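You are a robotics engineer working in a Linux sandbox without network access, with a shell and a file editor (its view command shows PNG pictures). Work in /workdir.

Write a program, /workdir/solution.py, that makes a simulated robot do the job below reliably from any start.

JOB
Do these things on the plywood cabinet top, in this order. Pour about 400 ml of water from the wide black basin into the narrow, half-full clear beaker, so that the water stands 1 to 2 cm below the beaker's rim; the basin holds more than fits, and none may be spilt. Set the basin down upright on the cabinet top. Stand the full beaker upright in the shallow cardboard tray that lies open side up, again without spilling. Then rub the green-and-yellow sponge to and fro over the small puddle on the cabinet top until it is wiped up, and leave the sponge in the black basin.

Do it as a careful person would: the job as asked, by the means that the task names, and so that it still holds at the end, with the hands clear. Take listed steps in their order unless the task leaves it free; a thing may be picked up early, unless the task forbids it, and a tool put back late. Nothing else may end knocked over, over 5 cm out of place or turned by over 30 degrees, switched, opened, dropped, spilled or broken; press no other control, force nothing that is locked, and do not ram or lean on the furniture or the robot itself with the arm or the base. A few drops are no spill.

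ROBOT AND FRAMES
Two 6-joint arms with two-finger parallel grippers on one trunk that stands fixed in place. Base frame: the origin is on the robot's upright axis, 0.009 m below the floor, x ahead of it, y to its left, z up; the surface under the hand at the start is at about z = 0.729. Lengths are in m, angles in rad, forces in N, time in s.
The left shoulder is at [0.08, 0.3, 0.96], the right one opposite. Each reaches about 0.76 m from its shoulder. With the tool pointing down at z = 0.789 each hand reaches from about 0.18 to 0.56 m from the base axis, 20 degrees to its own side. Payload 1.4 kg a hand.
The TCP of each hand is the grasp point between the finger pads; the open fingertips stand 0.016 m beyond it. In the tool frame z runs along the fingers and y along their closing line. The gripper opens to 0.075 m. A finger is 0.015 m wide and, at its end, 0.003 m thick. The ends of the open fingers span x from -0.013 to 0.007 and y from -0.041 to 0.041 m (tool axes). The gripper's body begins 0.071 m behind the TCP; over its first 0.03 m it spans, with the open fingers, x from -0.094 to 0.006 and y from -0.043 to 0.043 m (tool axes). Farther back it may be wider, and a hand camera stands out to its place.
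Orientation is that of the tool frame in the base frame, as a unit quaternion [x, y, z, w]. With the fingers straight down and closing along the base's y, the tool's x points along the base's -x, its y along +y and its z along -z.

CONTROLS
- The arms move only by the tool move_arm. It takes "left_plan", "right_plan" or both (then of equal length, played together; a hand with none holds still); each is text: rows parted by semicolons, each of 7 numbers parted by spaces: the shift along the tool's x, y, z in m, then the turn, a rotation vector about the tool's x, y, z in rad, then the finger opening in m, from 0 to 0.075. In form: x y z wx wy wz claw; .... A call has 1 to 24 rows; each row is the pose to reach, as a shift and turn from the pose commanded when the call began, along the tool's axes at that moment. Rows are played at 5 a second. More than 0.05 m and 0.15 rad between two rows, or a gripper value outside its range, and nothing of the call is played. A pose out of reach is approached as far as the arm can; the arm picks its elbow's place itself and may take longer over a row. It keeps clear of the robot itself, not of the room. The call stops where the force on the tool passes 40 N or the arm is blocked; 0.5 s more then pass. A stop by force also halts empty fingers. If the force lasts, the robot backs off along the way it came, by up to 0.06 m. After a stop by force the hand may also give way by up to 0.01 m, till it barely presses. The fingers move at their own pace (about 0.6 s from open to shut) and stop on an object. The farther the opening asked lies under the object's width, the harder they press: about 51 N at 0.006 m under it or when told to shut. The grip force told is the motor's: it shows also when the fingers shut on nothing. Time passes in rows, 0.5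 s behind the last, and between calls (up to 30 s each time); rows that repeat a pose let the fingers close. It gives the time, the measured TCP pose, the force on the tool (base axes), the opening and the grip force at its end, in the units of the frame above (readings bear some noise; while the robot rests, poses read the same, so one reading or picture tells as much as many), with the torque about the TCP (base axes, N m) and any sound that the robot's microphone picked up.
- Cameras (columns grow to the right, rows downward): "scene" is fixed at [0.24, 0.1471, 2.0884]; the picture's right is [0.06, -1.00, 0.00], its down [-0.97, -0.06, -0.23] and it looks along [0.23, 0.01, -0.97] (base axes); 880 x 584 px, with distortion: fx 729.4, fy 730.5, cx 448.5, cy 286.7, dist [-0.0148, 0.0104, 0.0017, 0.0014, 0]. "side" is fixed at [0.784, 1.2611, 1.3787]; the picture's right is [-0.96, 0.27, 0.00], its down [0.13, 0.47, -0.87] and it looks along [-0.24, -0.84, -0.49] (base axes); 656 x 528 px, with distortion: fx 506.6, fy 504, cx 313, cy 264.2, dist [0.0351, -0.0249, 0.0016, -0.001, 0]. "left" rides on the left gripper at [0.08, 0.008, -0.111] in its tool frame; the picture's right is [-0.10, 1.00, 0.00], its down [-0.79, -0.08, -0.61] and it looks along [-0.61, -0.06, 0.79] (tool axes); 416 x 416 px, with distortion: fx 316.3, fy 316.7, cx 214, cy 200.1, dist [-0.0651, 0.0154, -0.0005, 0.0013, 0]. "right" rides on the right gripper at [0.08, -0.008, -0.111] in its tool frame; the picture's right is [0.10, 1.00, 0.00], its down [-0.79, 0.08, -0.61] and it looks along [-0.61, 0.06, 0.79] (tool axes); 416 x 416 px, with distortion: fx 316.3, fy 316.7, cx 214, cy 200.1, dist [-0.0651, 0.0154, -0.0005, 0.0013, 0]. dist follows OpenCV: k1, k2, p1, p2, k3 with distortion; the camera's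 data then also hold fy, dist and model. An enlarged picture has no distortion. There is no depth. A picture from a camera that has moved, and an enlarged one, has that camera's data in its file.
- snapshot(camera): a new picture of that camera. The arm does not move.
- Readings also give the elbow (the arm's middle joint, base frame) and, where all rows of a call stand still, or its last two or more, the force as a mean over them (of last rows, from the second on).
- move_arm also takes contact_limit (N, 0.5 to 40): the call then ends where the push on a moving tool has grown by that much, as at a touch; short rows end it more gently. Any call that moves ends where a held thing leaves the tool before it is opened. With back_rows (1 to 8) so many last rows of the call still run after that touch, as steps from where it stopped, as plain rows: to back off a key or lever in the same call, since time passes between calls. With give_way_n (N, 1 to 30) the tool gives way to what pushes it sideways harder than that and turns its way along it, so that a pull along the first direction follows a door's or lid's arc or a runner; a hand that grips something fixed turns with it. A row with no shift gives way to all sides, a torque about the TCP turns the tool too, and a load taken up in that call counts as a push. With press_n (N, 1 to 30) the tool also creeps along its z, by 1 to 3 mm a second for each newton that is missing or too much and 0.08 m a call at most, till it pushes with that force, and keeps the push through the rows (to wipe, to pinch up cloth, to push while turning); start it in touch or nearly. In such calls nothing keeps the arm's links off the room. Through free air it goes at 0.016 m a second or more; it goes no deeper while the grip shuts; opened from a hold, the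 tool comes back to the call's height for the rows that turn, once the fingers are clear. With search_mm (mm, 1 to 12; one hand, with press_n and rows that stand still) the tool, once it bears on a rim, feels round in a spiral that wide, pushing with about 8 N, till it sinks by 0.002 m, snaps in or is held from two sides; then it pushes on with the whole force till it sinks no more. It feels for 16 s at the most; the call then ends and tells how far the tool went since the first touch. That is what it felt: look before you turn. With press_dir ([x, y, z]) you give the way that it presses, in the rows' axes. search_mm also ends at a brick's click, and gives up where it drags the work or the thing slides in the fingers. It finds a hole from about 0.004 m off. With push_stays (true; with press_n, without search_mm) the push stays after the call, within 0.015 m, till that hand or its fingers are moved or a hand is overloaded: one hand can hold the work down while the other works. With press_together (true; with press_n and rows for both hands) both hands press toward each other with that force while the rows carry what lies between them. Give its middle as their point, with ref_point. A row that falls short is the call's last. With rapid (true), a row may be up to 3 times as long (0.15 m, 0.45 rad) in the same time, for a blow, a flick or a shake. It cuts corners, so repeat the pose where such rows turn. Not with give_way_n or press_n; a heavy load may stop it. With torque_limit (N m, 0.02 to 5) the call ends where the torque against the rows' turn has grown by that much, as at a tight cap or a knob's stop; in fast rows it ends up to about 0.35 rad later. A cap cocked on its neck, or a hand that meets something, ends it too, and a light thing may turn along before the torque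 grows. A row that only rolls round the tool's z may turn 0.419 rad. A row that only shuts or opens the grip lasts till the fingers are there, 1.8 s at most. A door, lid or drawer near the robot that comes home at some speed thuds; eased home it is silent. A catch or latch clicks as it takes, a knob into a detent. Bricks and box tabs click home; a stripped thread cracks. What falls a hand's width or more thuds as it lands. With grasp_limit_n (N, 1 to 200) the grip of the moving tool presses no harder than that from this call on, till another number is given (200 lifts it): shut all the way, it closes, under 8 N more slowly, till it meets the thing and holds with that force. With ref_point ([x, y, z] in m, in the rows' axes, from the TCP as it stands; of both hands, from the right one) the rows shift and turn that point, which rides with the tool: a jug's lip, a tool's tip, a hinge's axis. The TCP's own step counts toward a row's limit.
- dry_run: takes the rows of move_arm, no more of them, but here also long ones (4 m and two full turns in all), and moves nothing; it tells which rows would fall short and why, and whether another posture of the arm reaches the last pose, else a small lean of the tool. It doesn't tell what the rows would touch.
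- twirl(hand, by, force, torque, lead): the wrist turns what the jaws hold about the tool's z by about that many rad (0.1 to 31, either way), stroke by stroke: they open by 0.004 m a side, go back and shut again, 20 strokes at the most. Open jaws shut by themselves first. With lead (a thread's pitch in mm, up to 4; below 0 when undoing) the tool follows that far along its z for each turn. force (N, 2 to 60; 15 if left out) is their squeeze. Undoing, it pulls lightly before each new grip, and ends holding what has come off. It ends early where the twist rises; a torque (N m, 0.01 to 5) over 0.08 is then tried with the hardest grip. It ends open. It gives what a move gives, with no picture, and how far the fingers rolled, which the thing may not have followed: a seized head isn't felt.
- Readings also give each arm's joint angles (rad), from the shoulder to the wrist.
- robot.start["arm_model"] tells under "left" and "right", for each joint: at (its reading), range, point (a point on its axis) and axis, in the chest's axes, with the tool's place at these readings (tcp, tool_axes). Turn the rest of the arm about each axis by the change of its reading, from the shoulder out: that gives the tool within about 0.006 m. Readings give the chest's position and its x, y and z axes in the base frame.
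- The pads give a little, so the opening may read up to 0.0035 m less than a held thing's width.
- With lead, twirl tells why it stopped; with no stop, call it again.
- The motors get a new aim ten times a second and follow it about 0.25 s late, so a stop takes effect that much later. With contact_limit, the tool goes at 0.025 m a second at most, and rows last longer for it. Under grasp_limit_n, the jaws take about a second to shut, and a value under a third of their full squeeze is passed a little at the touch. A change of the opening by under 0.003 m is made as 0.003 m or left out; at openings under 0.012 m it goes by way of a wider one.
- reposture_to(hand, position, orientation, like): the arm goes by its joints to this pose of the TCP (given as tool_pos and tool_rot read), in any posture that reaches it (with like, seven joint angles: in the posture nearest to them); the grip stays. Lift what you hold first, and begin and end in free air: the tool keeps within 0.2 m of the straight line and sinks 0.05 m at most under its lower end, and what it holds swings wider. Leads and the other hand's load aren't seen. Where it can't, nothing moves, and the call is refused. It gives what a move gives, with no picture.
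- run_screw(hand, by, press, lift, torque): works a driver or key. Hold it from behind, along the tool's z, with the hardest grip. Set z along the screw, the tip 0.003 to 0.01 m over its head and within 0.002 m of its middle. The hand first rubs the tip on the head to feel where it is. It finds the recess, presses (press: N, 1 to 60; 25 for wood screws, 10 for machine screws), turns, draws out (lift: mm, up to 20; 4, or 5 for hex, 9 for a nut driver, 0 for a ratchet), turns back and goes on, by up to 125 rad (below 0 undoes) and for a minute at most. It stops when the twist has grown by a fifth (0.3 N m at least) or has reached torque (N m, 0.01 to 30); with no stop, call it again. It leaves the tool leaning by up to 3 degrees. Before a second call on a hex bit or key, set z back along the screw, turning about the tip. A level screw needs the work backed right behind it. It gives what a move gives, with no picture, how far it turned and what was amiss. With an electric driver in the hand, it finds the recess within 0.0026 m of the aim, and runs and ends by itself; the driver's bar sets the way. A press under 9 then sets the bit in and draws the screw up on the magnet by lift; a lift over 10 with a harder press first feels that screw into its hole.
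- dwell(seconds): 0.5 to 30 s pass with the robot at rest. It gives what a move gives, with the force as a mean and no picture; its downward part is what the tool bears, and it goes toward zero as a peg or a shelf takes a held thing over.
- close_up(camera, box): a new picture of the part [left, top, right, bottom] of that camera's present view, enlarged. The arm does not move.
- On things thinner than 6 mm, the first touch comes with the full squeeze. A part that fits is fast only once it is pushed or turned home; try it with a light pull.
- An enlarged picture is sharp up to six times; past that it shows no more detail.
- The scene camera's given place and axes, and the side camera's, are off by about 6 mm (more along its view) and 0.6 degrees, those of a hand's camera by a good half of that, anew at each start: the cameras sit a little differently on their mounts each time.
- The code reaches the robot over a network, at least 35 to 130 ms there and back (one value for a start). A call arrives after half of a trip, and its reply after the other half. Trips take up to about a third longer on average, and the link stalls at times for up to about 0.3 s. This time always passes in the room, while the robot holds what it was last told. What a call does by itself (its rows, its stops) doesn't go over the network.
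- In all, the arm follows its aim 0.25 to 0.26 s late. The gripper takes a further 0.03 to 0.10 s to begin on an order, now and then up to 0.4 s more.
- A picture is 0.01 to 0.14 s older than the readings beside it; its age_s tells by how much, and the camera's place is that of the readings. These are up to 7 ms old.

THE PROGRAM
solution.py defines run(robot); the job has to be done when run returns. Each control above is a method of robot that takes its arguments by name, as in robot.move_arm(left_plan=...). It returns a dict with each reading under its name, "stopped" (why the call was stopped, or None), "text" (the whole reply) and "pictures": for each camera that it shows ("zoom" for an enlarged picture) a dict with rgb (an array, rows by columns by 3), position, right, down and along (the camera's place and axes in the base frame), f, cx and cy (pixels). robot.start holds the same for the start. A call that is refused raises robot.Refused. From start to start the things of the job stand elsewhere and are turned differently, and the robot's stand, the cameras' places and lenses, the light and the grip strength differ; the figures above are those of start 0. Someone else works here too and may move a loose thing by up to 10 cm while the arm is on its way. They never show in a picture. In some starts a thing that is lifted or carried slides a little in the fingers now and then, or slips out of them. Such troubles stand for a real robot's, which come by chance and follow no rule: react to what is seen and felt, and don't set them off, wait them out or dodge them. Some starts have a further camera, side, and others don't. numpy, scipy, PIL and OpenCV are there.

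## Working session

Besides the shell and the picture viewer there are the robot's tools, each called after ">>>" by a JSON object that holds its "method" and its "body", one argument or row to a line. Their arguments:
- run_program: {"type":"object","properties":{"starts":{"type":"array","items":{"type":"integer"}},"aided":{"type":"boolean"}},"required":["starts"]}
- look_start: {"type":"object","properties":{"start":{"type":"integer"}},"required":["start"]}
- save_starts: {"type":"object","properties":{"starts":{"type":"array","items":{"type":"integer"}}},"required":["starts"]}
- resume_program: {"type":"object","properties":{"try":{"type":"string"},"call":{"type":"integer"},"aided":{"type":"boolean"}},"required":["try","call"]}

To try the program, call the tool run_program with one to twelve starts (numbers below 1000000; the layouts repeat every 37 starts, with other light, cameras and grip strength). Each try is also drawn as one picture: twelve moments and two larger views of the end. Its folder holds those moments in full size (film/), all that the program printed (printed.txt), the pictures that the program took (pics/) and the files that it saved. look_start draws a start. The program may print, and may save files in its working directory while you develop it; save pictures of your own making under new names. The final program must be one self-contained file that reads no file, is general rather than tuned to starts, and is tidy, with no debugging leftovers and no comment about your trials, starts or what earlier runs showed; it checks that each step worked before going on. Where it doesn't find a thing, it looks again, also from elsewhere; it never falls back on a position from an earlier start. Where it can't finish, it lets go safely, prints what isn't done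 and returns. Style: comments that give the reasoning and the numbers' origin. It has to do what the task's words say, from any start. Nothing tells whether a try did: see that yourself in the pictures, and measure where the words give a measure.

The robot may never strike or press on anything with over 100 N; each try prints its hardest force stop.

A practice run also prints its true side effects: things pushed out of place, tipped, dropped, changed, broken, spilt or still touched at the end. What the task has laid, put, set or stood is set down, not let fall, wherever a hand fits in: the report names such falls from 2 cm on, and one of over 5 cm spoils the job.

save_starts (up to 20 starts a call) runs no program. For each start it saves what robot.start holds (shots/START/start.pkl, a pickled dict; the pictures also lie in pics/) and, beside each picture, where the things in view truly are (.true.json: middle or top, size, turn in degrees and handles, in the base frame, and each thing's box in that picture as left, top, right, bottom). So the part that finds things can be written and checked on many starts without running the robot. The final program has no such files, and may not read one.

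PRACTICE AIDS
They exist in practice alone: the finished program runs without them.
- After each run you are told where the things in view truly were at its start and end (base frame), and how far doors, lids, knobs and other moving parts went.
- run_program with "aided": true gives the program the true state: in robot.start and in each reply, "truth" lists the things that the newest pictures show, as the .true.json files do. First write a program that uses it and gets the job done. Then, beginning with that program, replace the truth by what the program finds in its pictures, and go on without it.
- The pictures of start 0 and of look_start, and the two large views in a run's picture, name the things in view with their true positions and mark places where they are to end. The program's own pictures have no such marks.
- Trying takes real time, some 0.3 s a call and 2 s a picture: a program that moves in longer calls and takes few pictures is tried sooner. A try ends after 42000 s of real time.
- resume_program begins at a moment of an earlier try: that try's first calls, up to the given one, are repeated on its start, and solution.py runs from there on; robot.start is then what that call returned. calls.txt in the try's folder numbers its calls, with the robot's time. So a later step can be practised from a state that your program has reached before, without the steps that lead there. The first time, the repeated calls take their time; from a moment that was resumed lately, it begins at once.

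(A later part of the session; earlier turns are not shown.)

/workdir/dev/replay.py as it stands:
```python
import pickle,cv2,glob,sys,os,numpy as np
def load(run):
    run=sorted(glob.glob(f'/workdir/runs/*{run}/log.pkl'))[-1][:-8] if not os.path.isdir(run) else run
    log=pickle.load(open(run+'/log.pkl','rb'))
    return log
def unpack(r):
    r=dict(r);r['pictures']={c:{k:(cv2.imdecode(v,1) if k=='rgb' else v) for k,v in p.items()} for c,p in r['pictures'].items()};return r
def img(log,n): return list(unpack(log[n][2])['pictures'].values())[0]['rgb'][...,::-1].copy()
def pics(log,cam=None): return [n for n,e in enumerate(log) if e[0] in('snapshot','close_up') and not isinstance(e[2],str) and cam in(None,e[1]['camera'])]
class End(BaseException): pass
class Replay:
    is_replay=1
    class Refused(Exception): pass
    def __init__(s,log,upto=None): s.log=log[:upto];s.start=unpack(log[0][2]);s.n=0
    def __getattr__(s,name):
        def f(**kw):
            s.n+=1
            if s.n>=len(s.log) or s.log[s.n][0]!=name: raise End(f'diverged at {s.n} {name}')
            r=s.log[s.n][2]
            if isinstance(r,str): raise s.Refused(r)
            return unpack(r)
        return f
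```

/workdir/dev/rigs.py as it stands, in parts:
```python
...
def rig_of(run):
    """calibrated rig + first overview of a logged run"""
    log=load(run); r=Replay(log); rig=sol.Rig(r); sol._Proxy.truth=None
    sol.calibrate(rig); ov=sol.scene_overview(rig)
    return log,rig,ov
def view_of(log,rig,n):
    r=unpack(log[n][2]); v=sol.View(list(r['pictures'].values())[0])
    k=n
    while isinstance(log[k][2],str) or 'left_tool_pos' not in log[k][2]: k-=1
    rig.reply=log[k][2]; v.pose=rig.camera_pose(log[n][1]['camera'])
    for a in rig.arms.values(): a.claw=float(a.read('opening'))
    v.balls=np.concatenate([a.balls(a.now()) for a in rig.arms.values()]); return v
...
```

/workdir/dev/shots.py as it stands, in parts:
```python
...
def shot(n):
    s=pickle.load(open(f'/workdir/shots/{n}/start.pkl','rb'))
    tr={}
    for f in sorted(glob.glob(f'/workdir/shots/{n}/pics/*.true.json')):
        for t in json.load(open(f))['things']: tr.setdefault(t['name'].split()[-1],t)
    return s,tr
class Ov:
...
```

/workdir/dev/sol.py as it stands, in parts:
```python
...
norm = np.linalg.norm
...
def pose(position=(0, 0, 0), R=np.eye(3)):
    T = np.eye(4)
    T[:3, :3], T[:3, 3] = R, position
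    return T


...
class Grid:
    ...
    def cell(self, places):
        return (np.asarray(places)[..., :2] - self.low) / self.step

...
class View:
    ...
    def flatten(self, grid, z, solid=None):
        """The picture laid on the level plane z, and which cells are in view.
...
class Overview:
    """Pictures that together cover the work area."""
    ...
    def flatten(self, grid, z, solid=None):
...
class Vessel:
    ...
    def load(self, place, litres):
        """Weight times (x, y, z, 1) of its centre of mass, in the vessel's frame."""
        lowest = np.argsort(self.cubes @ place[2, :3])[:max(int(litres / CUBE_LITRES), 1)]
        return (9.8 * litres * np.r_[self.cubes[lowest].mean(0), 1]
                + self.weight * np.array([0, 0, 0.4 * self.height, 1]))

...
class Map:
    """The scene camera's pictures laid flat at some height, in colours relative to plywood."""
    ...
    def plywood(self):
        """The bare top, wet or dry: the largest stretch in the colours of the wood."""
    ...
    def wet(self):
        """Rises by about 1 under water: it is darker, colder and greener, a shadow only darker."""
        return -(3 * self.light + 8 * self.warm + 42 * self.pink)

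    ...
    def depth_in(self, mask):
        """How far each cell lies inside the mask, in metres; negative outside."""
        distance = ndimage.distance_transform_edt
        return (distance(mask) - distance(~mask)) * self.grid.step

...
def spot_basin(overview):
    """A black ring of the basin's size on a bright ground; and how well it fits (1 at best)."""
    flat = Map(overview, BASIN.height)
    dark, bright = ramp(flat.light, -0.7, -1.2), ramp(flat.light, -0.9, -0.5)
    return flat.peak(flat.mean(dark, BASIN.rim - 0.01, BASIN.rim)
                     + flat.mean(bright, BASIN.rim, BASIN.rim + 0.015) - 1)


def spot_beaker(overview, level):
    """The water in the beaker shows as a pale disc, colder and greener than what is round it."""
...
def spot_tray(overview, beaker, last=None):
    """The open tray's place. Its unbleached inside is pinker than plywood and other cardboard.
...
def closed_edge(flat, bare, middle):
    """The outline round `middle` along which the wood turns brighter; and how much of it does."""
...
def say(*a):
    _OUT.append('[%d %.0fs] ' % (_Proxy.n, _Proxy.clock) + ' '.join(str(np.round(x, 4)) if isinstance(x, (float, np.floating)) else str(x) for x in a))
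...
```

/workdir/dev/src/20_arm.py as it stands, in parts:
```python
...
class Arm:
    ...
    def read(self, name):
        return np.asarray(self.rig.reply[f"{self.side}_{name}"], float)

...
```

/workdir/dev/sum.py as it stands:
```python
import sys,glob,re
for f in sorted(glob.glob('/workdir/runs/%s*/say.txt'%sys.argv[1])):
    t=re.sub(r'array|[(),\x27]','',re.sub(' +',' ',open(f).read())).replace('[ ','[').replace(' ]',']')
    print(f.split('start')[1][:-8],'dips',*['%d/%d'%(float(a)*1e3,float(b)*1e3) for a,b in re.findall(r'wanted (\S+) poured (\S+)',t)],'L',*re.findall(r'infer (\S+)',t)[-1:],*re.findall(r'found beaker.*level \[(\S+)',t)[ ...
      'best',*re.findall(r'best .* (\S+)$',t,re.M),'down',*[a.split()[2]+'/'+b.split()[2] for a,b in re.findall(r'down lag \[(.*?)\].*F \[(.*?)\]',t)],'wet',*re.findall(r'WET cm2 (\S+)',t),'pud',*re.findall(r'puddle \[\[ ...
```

>>> {"method": "run_program", "body": {
  "starts": [32,33,34,36,27],
  "aided": true
}}

```text
start 32: the program ran to its end; ended at 320 s after 213 calls; force stops 0; side effects: none; picture: runs/022_start32/film.png
truly, at the start (base frame, m): black plastic basin middle [0.568, 0.208, 0.771], turned 94.0 degrees; milky plastic beaker middle [0.487, 0.012, 0.788], turned 49.0 degrees; plywood cabinet top top [0.656, 0.286, 0.718], turned -87.0 degrees; hollow top [0.672, -0.239, 0.721], turned -102.0 degrees; sponge middle [0.404, 0.232, 0.734]; left side wall middle [0.454, 0.324, 0.728], turned to -8.5 degrees (shut 90.0, open 0.0); left side wall middle [0.455, 0.324, 0.723], turned to -0.0 degrees (shut 90.0, open 0.0); left side wall middle [0.453, 0.32, 0.721], turned to -0.0 degrees (shut 90.0, open 0.0); near right corner tab middle [0.494, -0.306, 0.737], turned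 to 89.2 degrees (shut 92.0, open 0.0); near left corner tab middle [0.288, 0.307, 0.728], turned to 0.0 degrees (shut 92.0, open 0.0); near end wall middle [0.518, -0.206, 0.739], turned to 89.2 degrees (shut 90.0, open 0.0); flat tray blank middle [0.439, 0.451, 0.725], turned 97.0 degrees; near end wall middle [0.271, 0.432, 0.728], turned to -8.5 degrees (shut 90.0, open 0.0); near end wall middle [0.271, 0.429, 0.723], turned to 0.0 degrees (shut 90.0, open 0.0); near end wall middle [0.271, 0.43, 0.721], turned to 0.0 degrees (shut 90.0, open 0.0); near end wall middle [0.268, 0.433, 0.719], turned to 0.0 degrees (shut 90.0, open 0.0)
truly, at the end (base frame, m): black plastic basin middle [0.577, 0.206, 0.771], turned 95.0 degrees; milky plastic beaker middle [0.642, -0.229, 0.792], turned 2.0 degrees; plywood cabinet top top [0.656, 0.286, 0.718], turned -87.0 degrees; hollow top [0.672, -0.239, 0.721], turned -102.0 degrees; sponge middle [0.581, 0.215, 0.738]; near right corner tab middle [0.259, 0.557, 0.728], turned to 0.0 degrees (shut 92.0, open 0.0); near right corner tab middle [0.258, 0.555, 0.723], turned to -0.0 degrees (shut 92.0, open 0.0); near end wall middle [0.271, 0.432, 0.728], turned to -8.5 degrees (shut 90.0, open 0.0); near right corner tab middle [0.258, 0.559, 0.719], turned to 0.0 degrees (shut 92.0, open 0.0); near end wall middle [0.271, 0.429, 0.723], turned to 0.0 degrees (shut 90.0, open 0.0); near end wall middle [0.271, 0.43, 0.721], turned to 0.0 degrees (shut 90.0, open 0.0); near end wall middle [0.268, 0.433, 0.719], turned to 0.0 degrees (shut 90.0, open 0.0); near left corner tab middle [0.248, 0.642, 0.738], turned to 0.0 degrees (shut 92.0, open 0.0); near left corner tab middle [0.248, 0.637, 0.734], turned to -0.0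 degrees (shut 92.0, open 0.0); near left corner tab middle [0.239, 0.649, 0.732], turned to -0.0 degrees (shut 92.0, open 0.0); right side wall middle [0.424, 0.578, 0.728], turned to -8.5 degrees (shut 90.0, open 0.0)
truly, parts that move: left side wall turns from 90 (shut) to 0 (open) degrees: -8.5 at the start, -8.5 to -8.5 on the way, -8.5 at the end; left side wall turns from 90 (shut) to 0 (open) degrees: -0 at the start, -0 to -0 on the way, -0 at the end; left side wall turns from 90 (shut) to 0 (open) degrees: -0 at the start, -0 to -0 on the way, -0 at the end; near right corner tab turns from 92 (shut) to 0 (open) degrees: 89.2 at the start, 89.2 to 89.2 on the way, 89.2 at the end; near left corner tab turns from 92 (shut) to 0 (open) degrees: 0 at the start, 0 to 89.2 on the way, 0 at the end; near end wall turns from 90 (shut) to 0 (open) degrees: 89.2 at the start, 89.2 to 89.2 on the way, 89.2 at the end; near end wall turns from 90 (shut) to 0 (open) degrees: -8.5 at the start, -8.5 to -8.5 on the way, -8.5 at the end; near end wall turns from 90 (shut) to 0 (open) degrees: 0 at the start, 0 to 0 on the way, 0 at the end
Trouble in wiping up the puddle: the arm with the sponge was stopped: stopped in row 4 (left hand): the held thing left the tool; the commanded pose is now the measured one.
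All steps are done.

start 33: the program ran to its end; ended at 437 s after 316 calls; force stops 0; side effects: sponge was laid on the spill, not wiped over it; picture: runs/022_start33/film.png
truly, at the start (base frame, m): black plastic basin middle [0.695, 0.074, 0.783], turned 171.0 degrees; milky plastic beaker middle [0.51, -0.04, 0.799], turned 113.0 degrees; plywood cabinet top top [0.725, 0.218, 0.729], turned -90.0 degrees; hollow top [0.477, -0.312, 0.732], turned 86.0 degrees; sponge middle [0.475, 0.172, 0.745]; near left corner tab middle [0.359, 0.261, 0.739], turned to 0.0 degrees (shut 92.0, open 0.0); far end wall middle [0.319, -0.301, 0.747], turned to 89.2 degrees (shut 90.0, open 0.0); near left corner tab middle [0.36, 0.259, 0.735], turned to -0.0 degrees (shut 92.0, open 0.0); near left corner tab middle [0.358, 0.259, 0.732], turned to -0.0 degrees (shut 92.0, open 0.0); near left corner tab middle [0.355, 0.262, 0.73], turned to 0.0 degrees (shut 92.0, open 0.0); upturned empty lid middle [0.477, -0.312, 0.731], turned 86.0 degrees; near end wall middle [0.349, 0.387, 0.74], turned to -8.5 degrees (shut 90.0, open 0.0); near end wall middle [0.349, 0.384, 0.735], turned to 0.0 degrees (shut 90.0, open 0.0); near end wall middle [0.35, 0.385, 0.732], turned to 0.0 degrees (shut 90.0, open 0.0); near end wall middle [0.347, 0.388, 0.73], turned to 0.0 degrees (shut 90.0, open 0.0); far right corner tab middle [0.323, -0.199, 0.747], turned to 89.2 degrees (shut 92.0, open 0.0)
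truly, at the end (base frame, m): black plastic basin middle [0.702, 0.075, 0.783], turned 173.0 degrees; milky plastic beaker middle [0.554, -0.284, 0.803], turned 86.0 degrees; plywood cabinet top top [0.725, 0.218, 0.729], turned -90.0 degrees; hollow top [0.477, -0.312, 0.732], turned 86.0 degrees; sponge middle [0.706, 0.082, 0.749]; near right corner tab middle [0.346, 0.513, 0.739], turned to 0.0 degrees (shut 92.0, open 0.0); near left corner tab middle [0.34, 0.598, 0.75], turned to 0.0 degrees (shut 92.0, open 0.0); near right corner tab middle [0.344, 0.51, 0.735], turned to -0.0 degrees (shut 92.0, open 0.0); near right corner tab middle [0.348, 0.511, 0.732], turned to -0.0 degrees (shut 92.0, open 0.0); near right corner tab middle [0.345, 0.514, 0.73], turned to 0.0 degrees (shut 92.0, open 0.0); near end wall middle [0.349, 0.387, 0.74], turned to -8.5 degrees (shut 90.0, open 0.0); near end wall middle [0.349, 0.384, 0.735], turned to 0.0 degrees (shut 90.0, open 0.0); near end wall middle [0.347, 0.388, 0.73], turned to 0.0 degrees (shut 90.0, open 0.0); near end wall middle [0.35, 0.385, 0.732], turned to 0.0 degrees (shut 90.0, open 0.0); far end wall middle [0.319, -0.302, 0.747], turned to 89.2 degrees (shut 90.0, open 0.0); near end wall middle [0.336, 0.723, 0.746], turned to -0.0 degrees (shut 90.0, open 0.0)
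truly, parts that move: near left corner tab turns from 92 (shut) to 0 (open) degrees: 0 at the start, 0 to 0 on the way, 0 at the end; far end wall turns from 90 (shut) to 0 (open) degrees: 89.2 at the start, -46 to 89.2 on the way, 89.2 at the end; near left corner tab turns from 92 (shut) to 0 (open) degrees: -0 at the start, -0 to -0 on the way, -0 at the end; near left corner tab turns from 92 (shut) to 0 (open) degrees: -0 at the start, -0 to -0 on the way, -0 at the end; near left corner tab turns from 92 (shut) to 0 (open) degrees: 0 at the start, 0 to 0 on the way, 0 at the end; near end wall turns from 90 (shut) to 0 (open) degrees: -8.5 at the start, -8.5 to -8.5 on the way, -8.5 at the end; near end wall turns from 90 (shut) to 0 (open) degrees: 0 at the start, 0 to 0 on the way, 0 at the end; near end wall turns from 90 (shut) to 0 (open) degrees: 0 at the start, 0 to 0 on the way, 0 at the end
Trouble in pouring the water: the puddle is not to be seen.
Trouble in pouring the water: the puddle is not to be seen.
Trouble in wiping up the puddle: there is no way to reach the puddle.
All steps are done.

start 34: the program ran to its end; ended at 337 s after 221 calls; force stops 0; side effects: none; picture: runs/022_start34/film.png
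truly, at the start (base frame, m): black plastic basin middle [0.679, 0.102, 0.775], turned -3.0 degrees; milky plastic beaker middle [0.483, -0.089, 0.792], turned 148.0 degrees; plywood cabinet top top [0.699, 0.143, 0.722], turned -97.0 degrees; hollow top [0.572, -0.399, 0.725], turned -63.0 degrees; sponge middle [0.385, 0.157, 0.738]; near left corner tab middle [0.382, -0.382, 0.741], turned to 89.2 degrees (shut 92.0, open 0.0); near end wall middle [0.345, 0.355, 0.732], turned to -8.5 degrees (shut 90.0, open 0.0); near end wall middle [0.345, 0.352, 0.727], turned to 0.0 degrees (shut 90.0, open 0.0); near left corner tab middle [0.34, 0.229, 0.732], turned to 0.0 degrees (shut 92.0, open 0.0); near end wall middle [0.345, 0.353, 0.725], turned to 0.0 degrees (shut 90.0, open 0.0); near end wall middle [0.343, 0.356, 0.723], turned to 0.0 degrees (shut 90.0, open 0.0); near left corner tab middle [0.339, 0.227, 0.725], turned to -0.0 degrees (shut 92.0, open 0.0); near left corner tab middle [0.337, 0.231, 0.723], turned to 0.0 degrees (shut 92.0, open 0.0); left side wall middle [0.519, -0.296, 0.743], turned to 82.4 degrees (shut 90.0, open 0.0); flat tray blank middle [0.514, 0.344, 0.729], turned 86.0 degrees; left side wall middle [0.506, 0.217, 0.732], turned to -8.5 degrees (shut 90.0, open 0.0)
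truly, at the end (base frame, m): black plastic basin middle [0.655, 0.085, 0.775], turned -9.0 degrees; milky plastic beaker middle [0.578, -0.402, 0.795], turned 102.0 degrees; plywood cabinet top top [0.699, 0.143, 0.722], turned -97.0 degrees; sponge middle [0.66, 0.082, 0.742]; near left corner tab middle [0.36, 0.565, 0.742], turned to 0.0 degrees (shut 92.0, open 0.0); near left corner tab middle [0.359, 0.561, 0.738], turned to -0.0 degrees (shut 92.0, open 0.0); near right corner tab middle [0.356, 0.48, 0.732], turned to 0.0 degrees (shut 92.0, open 0.0); near left corner tab middle [0.352, 0.574, 0.736], turned to -0.0 degrees (shut 92.0, open 0.0); near left corner tab middle [0.35, 0.571, 0.731], turned to 0.0 degrees (shut 92.0, open 0.0); near right corner tab middle [0.354, 0.478, 0.727], turned to -0.0 degrees (shut 92.0, open 0.0); near right corner tab middle [0.355, 0.482, 0.723], turned to 0.0 degrees (shut 92.0, open 0.0); near left corner tab middle [0.348, 0.57, 0.725], turned to 0.0 degrees (shut 92.0, open 0.0); near end wall middle [0.431, -0.472, 0.74], turned to 89.2 degrees (shut 90.0, open 0.0); near end wall middle [0.345, 0.355, 0.732], turned to -8.5 degrees (shut 90.0, open 0.0); near end wall middle [0.345, 0.352, 0.727], turned to 0.0 degrees (shut 90.0, open 0.0); near end wall middle [0.343, 0.356, 0.723], turned to 0.0 degrees (shut 90.0, open 0.0)
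truly, parts that move: near left corner tab turns from 92 (shut) to 0 (open) degrees: 89.2 at the start, 89.2 to 89.2 on the way, 89.2 at the end; near end wall turns from 90 (shut) to 0 (open) degrees: -8.5 at the start, -8.5 to -8.5 on the way, -8.5 at the end; near end wall turns from 90 (shut) to 0 (open) degrees: 0 at the start, 0 to 0 on the way, 0 at the end; near left corner tab turns from 92 (shut) to 0 (open) degrees: 0 at the start, 0 to 0 on the way, 0 at the end; near end wall turns from 90 (shut) to 0 (open) degrees: 0 at the start, 0 to 0 on the way, 0 at the end; near end wall turns from 90 (shut) to 0 (open) degrees: 0 at the start, 0 to 0 on the way, 0 at the end; near left corner tab turns from 92 (shut) to 0 (open) degrees: -0 at the start, -0 to -0 on the way, -0 at the end; near left corner tab turns from 92 (shut) to 0 (open) degrees: 0 at the start, 0 to 0 on the way, 0 at the end
Trouble in pouring the water: the basin has slipped out of the fingers.
All steps are done.

start 36: the program ran to its end; ended at 329 s after 218 calls; force stops 0; side effects: none; picture: runs/022_start36/film.png
truly, at the start (base frame, m): black plastic basin middle [0.606, 0.157, 0.774], turned 104.0 degrees; milky plastic beaker middle [0.501, -0.044, 0.791], turned -2.0 degrees; plywood cabinet top top [0.682, 0.222, 0.721], turned -87.0 degrees; hollow top [0.478, -0.315, 0.724], turned 82.0 degrees; sponge middle [0.42, 0.156, 0.737]; far end wall middle [0.321, -0.294, 0.739], turned to 89.2 degrees (shut 90.0, open 0.0); left side wall middle [0.48, 0.263, 0.732], turned to -8.5 degrees (shut 90.0, open 0.0); upturned empty lid middle [0.478, -0.315, 0.723], turned 82.0 degrees; near left corner tab middle [0.314, 0.248, 0.731], turned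 to 0.0 degrees (shut 92.0, open 0.0); left side wall middle [0.481, 0.262, 0.726], turned to -0.0 degrees (shut 90.0, open 0.0); left side wall middle [0.476, 0.262, 0.722], turned to -0.0 degrees (shut 90.0, open 0.0); left side wall middle [0.479, 0.259, 0.724], turned to -0.0 degrees (shut 90.0, open 0.0); far right corner tab middle [0.333, -0.191, 0.739], turned to 89.2 degrees (shut 92.0, open 0.0); flat tray blank middle [0.467, 0.39, 0.729], turned 96.0 degrees; near end wall middle [0.298, 0.373, 0.732], turned to -8.5 degrees (shut 90.0, open 0.0); right side wall middle [0.494, -0.2, 0.741], turned to 82.4 degrees (shut 90.0, open 0.0)
truly, at the end (base frame, m): black plastic basin middle [0.616, 0.142, 0.774], turned 90.0 degrees; milky plastic beaker middle [0.563, -0.297, 0.795], turned -41.0 degrees; plywood cabinet top top [0.682, 0.222, 0.721], turned -87.0 degrees; hollow top [0.478, -0.315, 0.725], turned 82.0 degrees; sponge middle [0.618, 0.143, 0.741]; near left corner tab middle [0.278, 0.583, 0.741], turned to 0.0 degrees (shut 92.0, open 0.0); near right corner tab middle [0.288, 0.499, 0.731], turned to 0.0 degrees (shut 92.0, open 0.0); near left corner tab middle [0.278, 0.579, 0.737], turned to -0.0 degrees (shut 92.0, open 0.0); near left corner tab middle [0.269, 0.591, 0.735], turned to -0.0 degrees (shut 92.0, open 0.0); near right corner tab middle [0.287, 0.496, 0.726], turned to -0.0 degrees (shut 92.0, open 0.0); near right corner tab middle [0.287, 0.5, 0.722], turned to 0.0 degrees (shut 92.0, open 0.0); near end wall middle [0.298, 0.373, 0.732], turned to -8.5 degrees (shut 90.0, open 0.0); near end wall middle [0.298, 0.371, 0.726], turned to 0.0 degrees (shut 90.0, open 0.0); near end wall middle [0.296, 0.375, 0.722],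 turned to 0.0 degrees (shut 90.0, open 0.0); near end wall middle [0.269, 0.708, 0.737], turned to -0.0 degrees (shut 90.0, open 0.0); near end wall middle [0.272, 0.713, 0.742], turned to -6.2 degrees (shut 90.0, open 0.0)
truly, parts that move: far end wall turns from 90 (shut) to 0 (open) degrees: 89.2 at the start, -46 to 89.2 on the way, 89.2 at the end; left side wall turns from 90 (shut) to 0 (open) degrees: -8.5 at the start, -8.5 to -8.5 on the way, -8.5 at the end; near left corner tab turns from 92 (shut) to 0 (open) degrees: 0 at the start, 0 to 89.2 on the way, 0 at the end; left side wall turns from 90 (shut) to 0 (open) degrees: -0 at the start, -0 to -0 on the way, -0 at the end; left side wall turns from 90 (shut) to 0 (open) degrees: -0 at the start, -0 to -0 on the way, -0 at the end; left side wall turns from 90 (shut) to 0 (open) degrees: -0 at the start, -0 to -0 on the way, -0 at the end; far right corner tab turns from 92 (shut) to 0 (open) degrees: 89.2 at the start, 89.2 to 89.2 on the way, 89.2 at the end; near end wall turns from 90 (shut) to 0 (open) degrees: -8.5 at the start, -8.5 to 89.2 on the way, 0 at the end
Trouble in pouring the water: the basin has slid down in the fingers.
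All steps are done.

start 27: the program ran to its end; ended at 268 s after 184 calls; force stops 0; side effects: none; picture: runs/022_start27/film.png
truly, at the start (base frame, m): black plastic basin middle [0.661, 0.201, 0.77], turned -73.0 degrees; milky plastic beaker middle [0.509, -0.006, 0.787], turned -153.0 degrees; plywood cabinet top top [0.692, 0.288, 0.717], turned -84.0 degrees; hollow top [0.659, -0.22, 0.721], turned -83.0 degrees; sponge middle [0.398, 0.207, 0.733]; near left corner tab middle [0.323, 0.291, 0.727], turned to 0.0 degrees (shut 92.0, open 0.0); near left corner tab middle [0.325, 0.289, 0.722], turned to -0.0 degrees (shut 92.0, open 0.0); near left corner tab middle [0.323, 0.289, 0.72], turned to -0.0 degrees (shut 92.0, open 0.0); left side wall middle [0.488, 0.316, 0.727], turned to -8.5 degrees (shut 90.0, open 0.0); near left corner tab middle [0.32, 0.292, 0.718], turned to 0.0 degrees (shut 92.0, open 0.0); left side wall middle [0.489, 0.316, 0.722], turned to -0.0 degrees (shut 90.0, open 0.0); left side wall middle [0.488, 0.312, 0.72], turned to -0.0 degrees (shut 90.0, open 0.0); left side wall middle [0.485, 0.315, 0.718], turned to -0.0 degrees (shut 90.0, open 0.0); near right corner tab middle [0.512, -0.342, 0.737], turned to 89.2 degrees (shut 92.0, open 0.0); near end wall middle [0.502, -0.24, 0.737], turned to 89.2 degrees (shut 90.0, open 0.0); near end wall middle [0.3, 0.415, 0.727], turned to -8.5 degrees (shut 90.0, open 0.0)
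truly, at the end (base frame, m): black plastic basin middle [0.666, 0.202, 0.77], turned -71.0 degrees; milky plastic beaker middle [0.627, -0.227, 0.791], turned 169.0 degrees; plywood cabinet top top [0.692, 0.288, 0.717], turned -84.0 degrees; hollow top [0.659, -0.22, 0.721], turned -83.0 degrees; sponge middle [0.669, 0.199, 0.737]; near right corner tab middle [0.282, 0.539, 0.727], turned to 0.0 degrees (shut 92.0, open 0.0); near left corner tab middle [0.267, 0.623, 0.737], turned to 0.0 degrees (shut 92.0, open 0.0); near left corner tab middle [0.267, 0.619, 0.733], turned to -0.0 degrees (shut 92.0, open 0.0); near left corner tab middle [0.262, 0.621, 0.729], turned to -0.0 degrees (shut 92.0, open 0.0); near end wall middle [0.3, 0.415, 0.727], turned to -8.5 degrees (shut 90.0, open 0.0); near end wall middle [0.3, 0.412, 0.722], turned to 0.0 degrees (shut 90.0, open 0.0); near end wall middle [0.301, 0.413, 0.72], turned to 0.0 degrees (shut 90.0, open 0.0); near end wall middle [0.297, 0.416, 0.718], turned to 0.0 degrees (shut 90.0, open 0.0); right side wall middle [0.446, 0.568, 0.727], turned to -8.5 degrees (shut 90.0, open 0.0); near end wall middle [0.25, 0.747, 0.733], turned to -0.0 degrees (shut 90.0, open 0.0); near end wall middle [0.253, 0.752, 0.737], turned to -6.2 degrees (shut 90.0, open 0.0)
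truly, parts that move: near left corner tab turns from 92 (shut) to 0 (open) degrees: 0 at the start, 0 to 0 on the way, 0 at the end; near left corner tab turns from 92 (shut) to 0 (open) degrees: -0 at the start, -0 to -0 on the way, -0 at the end; near left corner tab turns from 92 (shut) to 0 (open) degrees: -0 at the start, -0 to -0 on the way, -0 at the end; left side wall turns from 90 (shut) to 0 (open) degrees: -8.5 at the start, -8.5 to -8.5 on the way, -8.5 at the end; near left corner tab turns from 92 (shut) to 0 (open) degrees: 0 at the start, 0 to 0 on the way, 0 at the end; left side wall turns from 90 (shut) to 0 (open) degrees: -0 at the start, -0 to -0 on the way, -0 at the end; left side wall turns from 90 (shut) to 0 (open) degrees: -0 at the start, -0 to -0 on the way, -0 at the end; left side wall turns from 90 (shut) to 0 (open) degrees: -0 at the start, -0 to -0 on the way, -0 at the end
All steps are done.
```

```bash
cd /workdir/dev; python3 sum.py 022 | cut -c1-190; grep -E "puddle|WET|TROUBLE" ../runs/022_start33/say.txt | cut -c1-120; echo; grep -A16 "pick up the sponge" ../runs/022_start32/say.txt | cut -c1-110 | head -14; grep -B4 -A1 TROUBLE ../runs/022_start3[46]/say.txt -h | cut -c1-150
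cat > t_pd.py <<'E'
from rigs import *
from sol import *
log,rig,ov=rig_of(sys.argv[1])
flat=Map(ov,0,0.0015);im,_=ov.flatten(flat.grid,rig.top)
w=np.s_[40:400,180:680]
ply=flat.plywood()
g=lambda x:np.dstack([np.clip(x,0,1)*255]*3)
cv2.imwrite('sh0.png',np.uint8(np.vstack([np.hstack([a[w][::-1,::-1] for a in r]) for r in ((im[...,::-1],g(flat.wet()*.5+.2)),(g(ply*1.),g((flat.light+.6*flat.warm)*2+.7)))])))
E
python3 t_pd.py 022_start33
```

```text
27 dips 255/244 166/158 L 124.0 124.5 best 0.77 1.04 0.93 1.1 1.0 0.39 down 5.3/1.9 3.4/0.6 wet 0.0 pud ('0.9', '0.39') STOPPED stopped in row 2 left ha
32 dips 259/196 222/228 L 125.8 125. best 0.78 1.06 0.93 0.76 1.0 0.95 0.56 down 6.1/3.9 1.9/1.7 wet 0.0 pud ('0.98', '0.44') STOPPED stopped in row 3 left ha STOPPED stopped in row 11 left 
33 dips 255/176 236/260 L 127.8 128.3 best 0.69 1.06 0.98 1.1 -0.18 1.1 0.3 down 4.5/2. 0./3.5 wet 0.0 pud ('0.24', '0.02') TROUBLE the puddle is not to be seen TROUBLE the puddle is not to 
34 dips 259/256 162/173 L 126.3 127. best 0.77 1.04 0.78 1.04 0.98 1.1 1.0 0.37 down 3.2/2.8 2.2/3.2 wet 0.0 pud ('0.99', '0.46') STOPPED stopped in row 9 left ha TROUBLE the basin has slipp
36 dips 262/266 154/150 L 124.5 125.5 best 0.78 1.06 0.78 1.06 0.98 1.1 1.0 0.48 down 0./-0.1 3.9/6.1 2.2/3.1 wet 0.0 pud ('0.71', '0.23') TROUBLE the basin has slid down in the fingers STOP
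[40 61s] puddle [([0.55, 0.01], 0.19), ([0.69, 0.23], 0.05)]
[44 61s] puddle [([0.55, 0.01], 0.18), ([0.69, 0.24], 0.06)]
[70 116s] puddle [([0.56, 0.01], 0.26), ([0.43, 0.05], 0.23)]
[70 116s] TROUBLE the puddle is not to be seen
[80 120s] puddle [([0.55, 0.01], 0.18), ([0.69, 0.23], 0.05)]
[84 120s] puddle [([0.55, 0.01], 0.18), ([0.69, 0.23], 0.06)]
[110 172s] puddle [([0.59, -0.01], 0.17), ([0.64, -0.09], 0.07)]
[110 172s] TROUBLE the puddle is not to be seen
[120 176s] puddle [([0.55, 0.01], 0.17), ([0.69, 0.23], 0.06)]
[124 176s] puddle [([0.55, 0.01], 0.18), ([0.7, 0.22], 0.04)]
[150 228s] puddle [([0.56, 0.01], 0.53), ([0.75, -0.09], 0.11)]
[259 370s] puddle [([0.56, -0.0], 0.24), ([0.76, -0.34], 0.02)]
[269 385s] best reach the puddle -0.18
[269 385s] TROUBLE there is no way to reach the puddle
[285 401s] WET cm2 0.0 

[140 209s] best pick up the sponge 0.76
[144 218s] sponge [0.4022 0.2338] hand-scene [0.1 2.3] [-1.8  1.8]
[148 223s] at lag [ 4.2 -1.6  3.4] [-0.4 -0.9 -0.2] o 0.0749 F [-2.8  1.2  5.8]
[150 226s] STOPPED stopped in row 3 (left hand): the held thing left the tool; the commanded pose is now the m
[152 228s] best reach the puddle 1.0
[157 236s] STOPPED stopped in row 11 (left hand): the held thing left the tool; the commanded pose is now the 
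[162 256s] STOPPED stopped in row 8 (left hand): the held thing left the tool; the commanded pose is now the m
[165 264s] STOPPED stopped in row 4 (left hand): the held thing left the tool; the commanded pose is now the m
[166 265s] TROUBLE the arm with the sponge was stopped: stopped in row 4 (left hand): the held thing left the 
[181 283s] found basin [0.5762 0.2083] fit 0.83 0.81 level 20.8 ('err', array([-0.8,  2.3, -3.9]), 'tilt', 0.0
[182 283s] found beaker [ 0.6435 -0.2337] fit 0.82 0.62 level [125.  661.9] ('err', array([ 1.5, -4.7, -8.4]),
[182 283s] WET cm2 0.0 
[187 283s] found basin [0.5762 0.2083] fit 0.83 0.81 level 20.8 ('err', array([-0.8,  2.3, -3.9]), 'tilt', 0.0
[188 283s] found beaker [ 0.6436 -0.2337] fit 0.82 0.63 level [125.  670.6] ('err', array([ 1.6, -4.7, -8.4]),
[50 89s] stands basin scene 0.87 [-0.   0.1  0. ]
[53 94s] at lag [-0.5 -0.8 -1.7] [ 0.1  0.  -0.4] o 0.0092 F [-2.3  0.2  1.8]
[56 97s] stands beaker scene 0.71 [-0.  0.  0.]
[57 100s] STOPPED stopped in row 9 (left hand): the held thing left the tool; the commanded pose is now the measured one
[57 100s] TROUBLE the basin has slipped out of the fingers
[70 116s] found basin [0.6533 0.0867] fit 0.78 0.91 level 50.2 ('err', array([ 0.3,  1.7, -3.4]), 'tilt', 0.0, 0)
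--
[46 82s] stands basin scene 0.85 [ 0.1 -0.3  0. ]
[49 86s] at lag [ 0.3 -0.5 -0.5] [ 0.1  0.  -0. ] o 0.0451 F [ 2.5  0.2 -0.8]
[50 86s] stands basin scene 0.86 [-0.1  0.   0. ]
[53 90s] at lag [ 1.  -1.3 -0.6] [ 0.3 -0.5 -0.7] o 0.0089 F [0.6 0.3 0. ]
[55 94s] TROUBLE the basin has slid down in the fingers
[57 98s] STOPPED stopped in row 8 (left hand): the held thing left the tool; the commanded pose is now the measured one
```

View /workdir/dev/sh0.png

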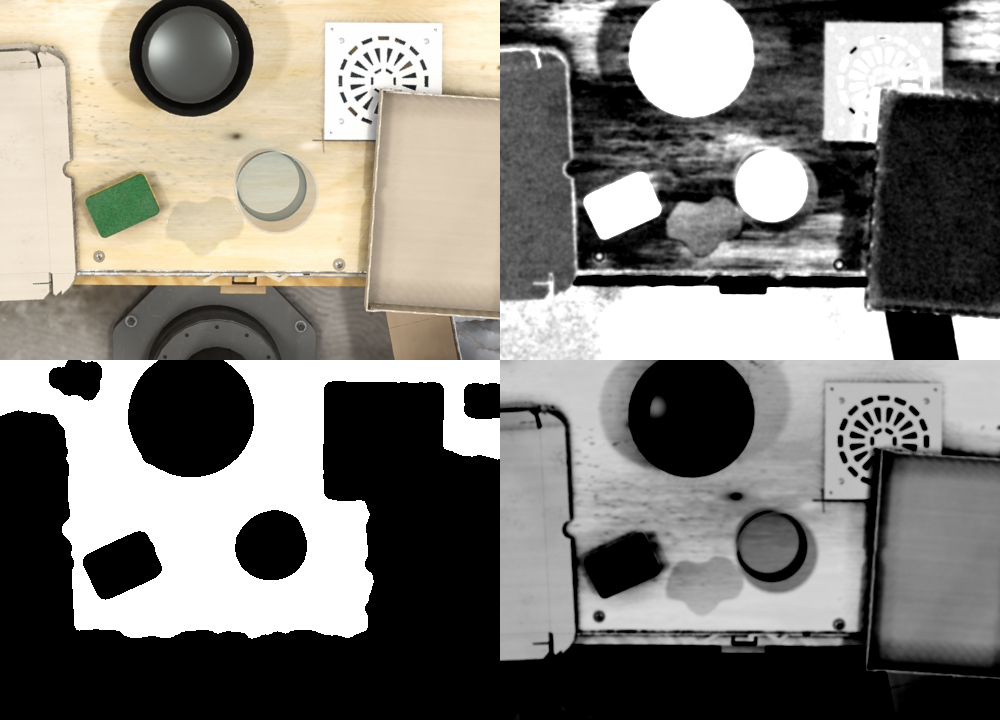

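```bash
cd /workdir/dev; cat shots.py; ls ../shots | wc -l; df -h /workdir | tail -1; cat > t_pl.py <<'E'
import glob,re,json
P={}
for f in sorted(glob.glob('/workdir/runs/0[12]*/say.txt')):
    s=int(f.split('start')[1][:-8]);m=re.findall(r'puddle \[\(\[(\S+), (\S+)\], (\S+)\)',open(f).read())
    if m and float(m[0][2])>.5: P[s%37]=[float(v) for v in m[0]]
P[33]=[.445,.05,0]
json.dump(P,open('pud.json','w'));print(sorted(P.items()))
E
python3 t_pl.py
```

```text
import pickle,json,glob,numpy as np,sol
def shot(n):
    s=pickle.load(open(f'/workdir/shots/{n}/start.pkl','rb'))
    tr={}
    for f in sorted(glob.glob(f'/workdir/shots/{n}/pics/*.true.json')):
        for t in json.load(open(f))['things']: tr.setdefault(t['name'].split()[-1],t)
    return s,tr
class Ov:
    def __init__(s,st,tr):
        s.v=sol.View(st['pictures']['scene']); s.top=tr['top']['top'][2]; s.flatten=s.v.flatten
        b,_=sol.spot_basin(s); s.v.pose=sol.pose([*(np.array(tr['basin']['centre'][:2])-b),0])@s.v.pose; s.pose=s.v.pose
40
/dev/vda        252G  7.0G   75G   9% /
[(0, [0.45, 0.06, 0.97]), (1, [0.45, 0.09, 0.9]), (2, [0.44, 0.07, 0.97]), (3, [0.41, 0.03, 0.98]), (4, [0.4, 0.11, 0.97]), (5, [0.39, 0.07, 1.0]), (6, [0.43, 0.05, 0.94]), (7, [0.44, 0.1, 0.8]), (8, [0.44, 0.06, 0.78]), (9, [0.45, 0.12, 0.96]), (10, [0.45, 0.08, 0.83]), (11, [0.38, 0.08, 0.62]), (12, [0.37, 0.13, 0.97]), (13, [0.44, -0.0, 0.84]), (14, [0.38, 0.04, 0.72]), (15, [0.39, 0.05, 0.72]), (16, [0.38, 0.07, 0.89]), (17, [0.37, 0.13, 0.8]), (18, [0.37, 0.07, 0.96]), (19, [0.44, 0.03, 0.99]), (20, [0.36, 0.12, 0.99]), (21, [0.38, 0.1, 0.99]), (22, [0.44, 0.1, 0.84]), (23, [0.41, -0.01, 1.0]), (24, [0.45, 0.03, 0.97]), (25, [0.43, 0.1, 0.97]), (26, [0.39, 0.11, 0.97]), (27, [0.43, 0.09, 0.88]), (28, [0.41, 0.08, 1.0]),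 (29, [0.39, 0.06, 0.7]), (30, [0.38, 0.13, 0.64]), (31, [0.38, 0.06, 0.81]), (32, [0.38, 0.1, 0.97]), (33, [0.445, 0.05, 0]), (34, [0.4, 0.01, 0.98]), (36, [0.4, 0.04, 0.69])]
```

>>> {"method": "save_starts", "body": {
  "starts": [40,41,42,43,44,45,46,47,48,49,50,51,52,53,54,55,56,57,58,59]
}}

```text
shots/40: start.pkl, pics/000_scene.true.json, pics/000_right.true.json, pics/000_left.true.json, pics/000_side.true.json
shots/41: start.pkl, pics/000_scene.true.json, pics/000_right.true.json, pics/000_left.true.json, pics/000_side.true.json
shots/42: start.pkl, pics/000_scene.true.json, pics/000_right.true.json, pics/000_left.true.json, pics/000_side.true.json
shots/43: start.pkl, pics/000_scene.true.json, pics/000_right.true.json, pics/000_left.true.json, pics/000_side.true.json
shots/44: start.pkl, pics/000_scene.true.json, pics/000_right.true.json, pics/000_left.true.json, pics/000_side.true.json
shots/45: start.pkl, pics/000_scene.true.json, pics/000_right.true.json, pics/000_left.true.json, pics/000_side.true.json
shots/46: start.pkl, pics/000_scene.true.json, pics/000_right.true.json, pics/000_left.true.json, pics/000_side.true.json
shots/47: start.pkl, pics/000_scene.true.json, pics/000_right.true.json, pics/000_left.true.json, pics/000_side.true.json
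shots/48: start.pkl, pics/000_scene.true.json, pics/000_right.true.json, pics/000_left.true.json, pics/000_side.true.json
shots/49: start.pkl, pics/000_scene.true.json, pics/000_right.true.json, pics/000_left.true.json, pics/000_side.true.json
shots/50: start.pkl, pics/000_scene.true.json, pics/000_right.true.json, pics/000_left.true.json, pics/000_side.true.json
shots/51: start.pkl, pics/000_scene.true.json, pics/000_right.true.json, pics/000_left.true.json, pics/000_side.true.json
shots/52: start.pkl, pics/000_scene.true.json, pics/000_right.true.json, pics/000_left.true.json, pics/000_side.true.json
shots/53: start.pkl, pics/000_scene.true.json, pics/000_right.true.json, pics/000_left.true.json, pics/000_side.true.json
shots/54: start.pkl, pics/000_scene.true.json, pics/000_right.true.json, pics/000_left.true.json, pics/000_side.true.json
shots/55: start.pkl, pics/000_scene.true.json, pics/000_right.true.json, pics/000_left.true.json, pics/000_side.true.json
shots/56: start.pkl, pics/000_scene.true.json, pics/000_right.true.json, pics/000_left.true.json, pics/000_side.true.json
shots/57: start.pkl, pics/000_scene.true.json, pics/000_right.true.json, pics/000_left.true.json, pics/000_side.true.json
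shots/58: start.pkl, pics/000_scene.true.json, pics/000_right.true.json, pics/000_left.true.json, pics/000_side.true.json
shots/59: start.pkl, pics/000_scene.true.json, pics/000_right.true.json, pics/000_left.true.json, pics/000_side.true.json
```

>>> {"method": "save_starts", "body": {
  "starts": [60,61,62,63,64,65,66,67,68,69,70,71,72,73,74,75,76,77,78,79]
}}

```text
shots/60: start.pkl, pics/000_scene.true.json, pics/000_right.true.json, pics/000_left.true.json, pics/000_side.true.json
shots/61: start.pkl, pics/000_scene.true.json, pics/000_right.true.json, pics/000_left.true.json, pics/000_side.true.json
shots/62: start.pkl, pics/000_scene.true.json, pics/000_right.true.json, pics/000_left.true.json, pics/000_side.true.json
shots/63: start.pkl, pics/000_scene.true.json, pics/000_right.true.json, pics/000_left.true.json, pics/000_side.true.json
shots/64: start.pkl, pics/000_scene.true.json, pics/000_right.true.json, pics/000_left.true.json, pics/000_side.true.json
shots/65: start.pkl, pics/000_scene.true.json, pics/000_right.true.json, pics/000_left.true.json, pics/000_side.true.json
shots/66: start.pkl, pics/000_scene.true.json, pics/000_right.true.json, pics/000_left.true.json, pics/000_side.true.json
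shots/67: start.pkl, pics/000_scene.true.json, pics/000_right.true.json, pics/000_left.true.json, pics/000_side.true.json
shots/68: start.pkl, pics/000_scene.true.json, pics/000_right.true.json, pics/000_left.true.json, pics/000_side.true.json
shots/69: start.pkl, pics/000_scene.true.json, pics/000_right.true.json, pics/000_left.true.json, pics/000_side.true.json
shots/70: start.pkl, pics/000_scene.true.json, pics/000_right.true.json, pics/000_left.true.json, pics/000_side.true.json
shots/71: start.pkl, pics/000_scene.true.json, pics/000_right.true.json, pics/000_left.true.json, pics/000_side.true.json
shots/72: start.pkl, pics/000_scene.true.json, pics/000_right.true.json, pics/000_left.true.json, pics/000_side.true.json
shots/73: start.pkl, pics/000_scene.true.json, pics/000_right.true.json, pics/000_left.true.json, pics/000_side.true.json
shots/74: start.pkl, pics/000_scene.true.json, pics/000_right.true.json, pics/000_left.true.json, pics/000_side.true.json
shots/75: start.pkl, pics/000_scene.true.json, pics/000_right.true.json, pics/000_left.true.json, pics/000_side.true.json
shots/76: start.pkl, pics/000_scene.true.json, pics/000_right.true.json, pics/000_left.true.json, pics/000_side.true.json
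shots/77: start.pkl, pics/000_scene.true.json, pics/000_right.true.json, pics/000_left.true.json, pics/000_side.true.json
shots/78: start.pkl, pics/000_scene.true.json, pics/000_right.true.json, pics/000_left.true.json, pics/000_side.true.json
shots/79: start.pkl, pics/000_scene.true.json, pics/000_right.true.json, pics/000_left.true.json, pics/000_side.true.json
```

```bash
cd /workdir/dev; cat > mkov.py <<'E'
# cache, for each logged run, the scene overviews: first, before wiping, after wiping
from rigs import *
from sol import *
import re
os.makedirs('ov',exist_ok=True)
runs={}
for f in sorted(glob.glob('/workdir/runs/0[12]*/say.txt')):
    t=open(f).read()
    if 'WET cm2' in t and 'FAKE' not in t or '021' in f: runs[int(f.split('start')[1][:-8])]=f[:-8]
for s,d in list(runs.items())[int(sys.argv[1])::2]:
    if os.path.exists(f'ov/{s}.pkl'): continue
    t=open(d+'/say.txt').read()
    try: log,rig,ov=rig_of(d)
    except BaseException as e: print(s,repr(e)); continue
    sc=[n for n in pics(log,'scene')];groups=[n for n in sc if n-1 not in sc and all(n+k in sc for k in range(6))]
    nw=int(re.findall(r'\[(\d+) \S+ WET',t)[0]);nb=int(re.findall(r'\[(\d+) \S+ puddle',t)[-1])
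    out=[]
    for n in (groups[0],max(g for g in groups if g<nb),max(g for g in groups if g<nw)):
        b=[m for m in re.findall(r'\[(\d+) \S+ found beaker \[(.*?)\]',t) if int(m[0])>=n][0][1]
        out.append((Overview(rig.top,[view_of(log,rig,n+k) for k in range(4)]),pose([*map(float,b.split()),rig.top])))
    pickle.dump(out,open(f'ov/{s}.pkl','wb'))
E
(timeout 570 python3 mkov.py 0 & timeout 570 python3 mkov.py 1; wait); ls ov | tr '\n' ' '
```

```text
0.pkl 1.pkl 10.pkl 11.pkl 12.pkl 13.pkl 14.pkl 15.pkl 16.pkl 17.pkl 18.pkl 20.pkl 21.pkl 22.pkl 23.pkl 24.pkl 25.pkl 26.pkl 27.pkl 28.pkl 29.pkl 3.pkl 30.pkl 31.pkl 32.pkl 33.pkl 34.pkl 36.pkl 4.pkl 5.pkl 6.pkl 7.pkl 8.pkl 9.pkl 
```

```bash
cd /workdir/dev; cat > t_ps.py <<'E'
import pickle,glob,json
from sol import *
P=json.load(open('pud.json'));R=[]
for f in glob.glob('ov/*.pkl'):
    s=int(f[3:-4]);o=pickle.load(open(f,'rb'))
    flat,after=Map(o[1][0],0,.0015),Map(o[2][0],0,.0015);im,_=o[1][0].flatten(flat.grid,flat.z)
    bare=flat.depth_in(flat.plywood()&flat.seen)>.005
    out,sharp=closed_edge(flat,bare,np.array(P[str(s%37)][:2]))
    m=cv2.fillPoly(np.zeros(bare.shape,np.uint8),[np.int32(np.round(flat.grid.cell(out))[:,::-1])],1)>0
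    d=flat.depth_in(m);i,e=(d>.004)&bare,(d<-.004)&(d>-.015)&bare
    ch=[np.median((a-b)[i])-np.median((a-b)[e]) for a,b in ((flat.light,after.light),(flat.warm,after.warm),(flat.pink,after.pink),(flat.wet(),after.wet()))]
    R.append((np.median(im[e],0).round().astype(int).tolist(),s,round(sharp,2),round(m.sum()*.0225),np.round(ch,3)))
for r in sorted(R,key=lambda r:r[0])[:4]+sorted(R,key=lambda r:r[0])[-9:]: print(*r)
print('area',min(r[3] for r in R),max(r[3] for r in R),'sharp',min(r[2] for r in R),np.min([r[4] for r in R],0),np.max([r[4] for r in R],0))
E
cat > t_all.py <<'E'
from shots import *
from sol import *
import os,sys
P=json.load(open('pud.json'));R=[]
for n in sorted(map(int,os.listdir('/workdir/shots'))):
    st,tr=shot(n);ov=Ov(st,tr)
    flat=Map(ov,0,.0015);im,_=ov.flatten(flat.grid,flat.z);rgb=np.median(im[flat.plywood()],0).round()
    _,fb=spot_basin(ov);k,fk=spot_beaker(ov,.07);ek=norm(k-tr['beaker']['centre'][:2])
    bk=pose([*tr['beaker']['centre'][:2],ov.top]);t,ft=spot_tray(ov,bk);et=norm(t[:2,3]-tr['hollow']['top'][:2]) if 'hollow' in tr else -1e-3
    R.append((rgb,fb,fk,ft))
    if rgb.max()>238 or fb<.6 or fk<.55 or ek>.012 or ft<.4: print(n,rgb,'basin %.2f beaker %.2f %.0f tray %.2f %.0f'%(fb,fk,ek*1e3,ft,et*1e3))
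print(np.percentile([r[0][0] for r in R],[0,10,50,90,100]),np.median([r[1:] for r in R],0))
E
(python3 t_ps.py > /tmp/a.txt 2>&1 & python3 t_all.py > /tmp/b.txt 2>&1; wait); cat /tmp/a.txt /tmp/b.txt
```

```text
[197, 183, 154] 20 0.98 71 [-0.102 -0.036 -0.021  1.467]
[200, 187, 154] 17 0.98 70 [-0.1   -0.031 -0.019  1.347]
[205, 194, 159] 7 0.89 70 [-0.099 -0.033 -0.014  1.167]
[210, 204, 175] 32 1.0 71 [-0.104 -0.024 -0.024  1.513]
[235, 224, 188] 22 0.99 70 [-0.089 -0.02  -0.02   1.247]
[236, 216, 171] 25 0.98 70 [-0.092 -0.019 -0.018  1.178]
[237, 225, 184] 12 0.99 70 [-0.096 -0.019 -0.021  1.323]
[241, 223, 185] 3 0.98 73 [0. 0. 0. 0.]
[245, 226, 185] 11 0.94 72 [ 0.    -0.    -0.     0.005]
[245, 236, 216] 27 0.95 70 [-0.089 -0.031 -0.022  1.427]
[246, 234, 205] 1 0.98 71 [-0.076 -0.028 -0.013  0.979]
[249, 228, 202] 9 0.98 70 [-0.086 -0.027 -0.018  1.24 ]
[253, 232, 190] 33 0.97 71 [-0.     0.001 -0.     0.008]
area 68 73 sharp 0.89 [-0.104 -0.037 -0.024 -0.009] [0.    0.001 0.    1.532]
1 [241. 230. 205.] basin 0.71 beaker 0.89 5 tray 0.67 7
9 [246. 227. 203.] basin 0.76 beaker 0.89 5 tray 0.63 6
12 [232. 221. 186.] basin 0.59 beaker 0.81 3 tray 0.68 4
20 [193. 181. 156.] basin 0.57 beaker 0.74 1 tray 0.61 8
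23 [203. 192. 170.] basin 0.82 beaker 0.53 7 tray 0.36 29
24 [214. 212. 195.] basin 0.76 beaker 0.79 3 tray 0.38 7
33 [248. 227. 188.] basin 0.73 beaker 0.76 2 tray 0.48 5
34 [213. 199. 175.] basin 0.69 beaker 0.77 9 tray 0.36 8
40 [229. 220. 202.] basin 0.75 beaker 0.90 1 tray 0.37 3
42 [251. 244. 201.] basin 0.64 beaker 0.67 9 tray 0.59 5
48 [222. 220. 191.] basin 0.82 beaker 0.84 2 tray 0.40 1
50 [219. 206. 176.] basin 0.59 beaker 0.78 5 tray 0.55 12
53 [254. 228. 192.] basin 0.75 beaker 0.92 3 tray 0.58 3
58 [254. 252. 220.] basin 0.72 beaker 0.81 3 tray 0.53 3
60 [216. 197. 163.] basin 0.78 beaker 0.63 2 tray 0.39 73
61 [243. 228. 200.] basin 0.77 beaker 0.78 6 tray 0.49 7
64 [237. 224. 197.] basin 0.56 beaker 0.88 8 tray 0.74 9
74 [234. 222. 194.] basin 0.71 beaker 0.86 4 tray 0.30 54
[180.  198.9 223.  237.1 254. ] [0.7445 0.8521 0.5811]
```

```bash
cd /workdir/dev; cat > t_v.py <<'E'
from shots import *
from sol import *
rows=[];g=lambda x:np.dstack([np.clip(x,0,1)*255]*3)
for n in (42,53,58):
    st,tr=shot(n);ov=Ov(st,tr);flat=Map(ov,0,.002);im,_=ov.flatten(flat.grid,flat.z);w=np.s_[40:320,200:500]
    rows.append(np.hstack([a[w][::-1,::-1] for a in (im[...,::-1],g(flat.wet()*.5+.2),g(flat.plywood()*1.),g((flat.light+.6*flat.warm)*2+.7))]))
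cv2.imwrite('sh0.png',np.uint8(np.vstack(rows)))
E
python3 t_v.py
```

```text
(no output)
```

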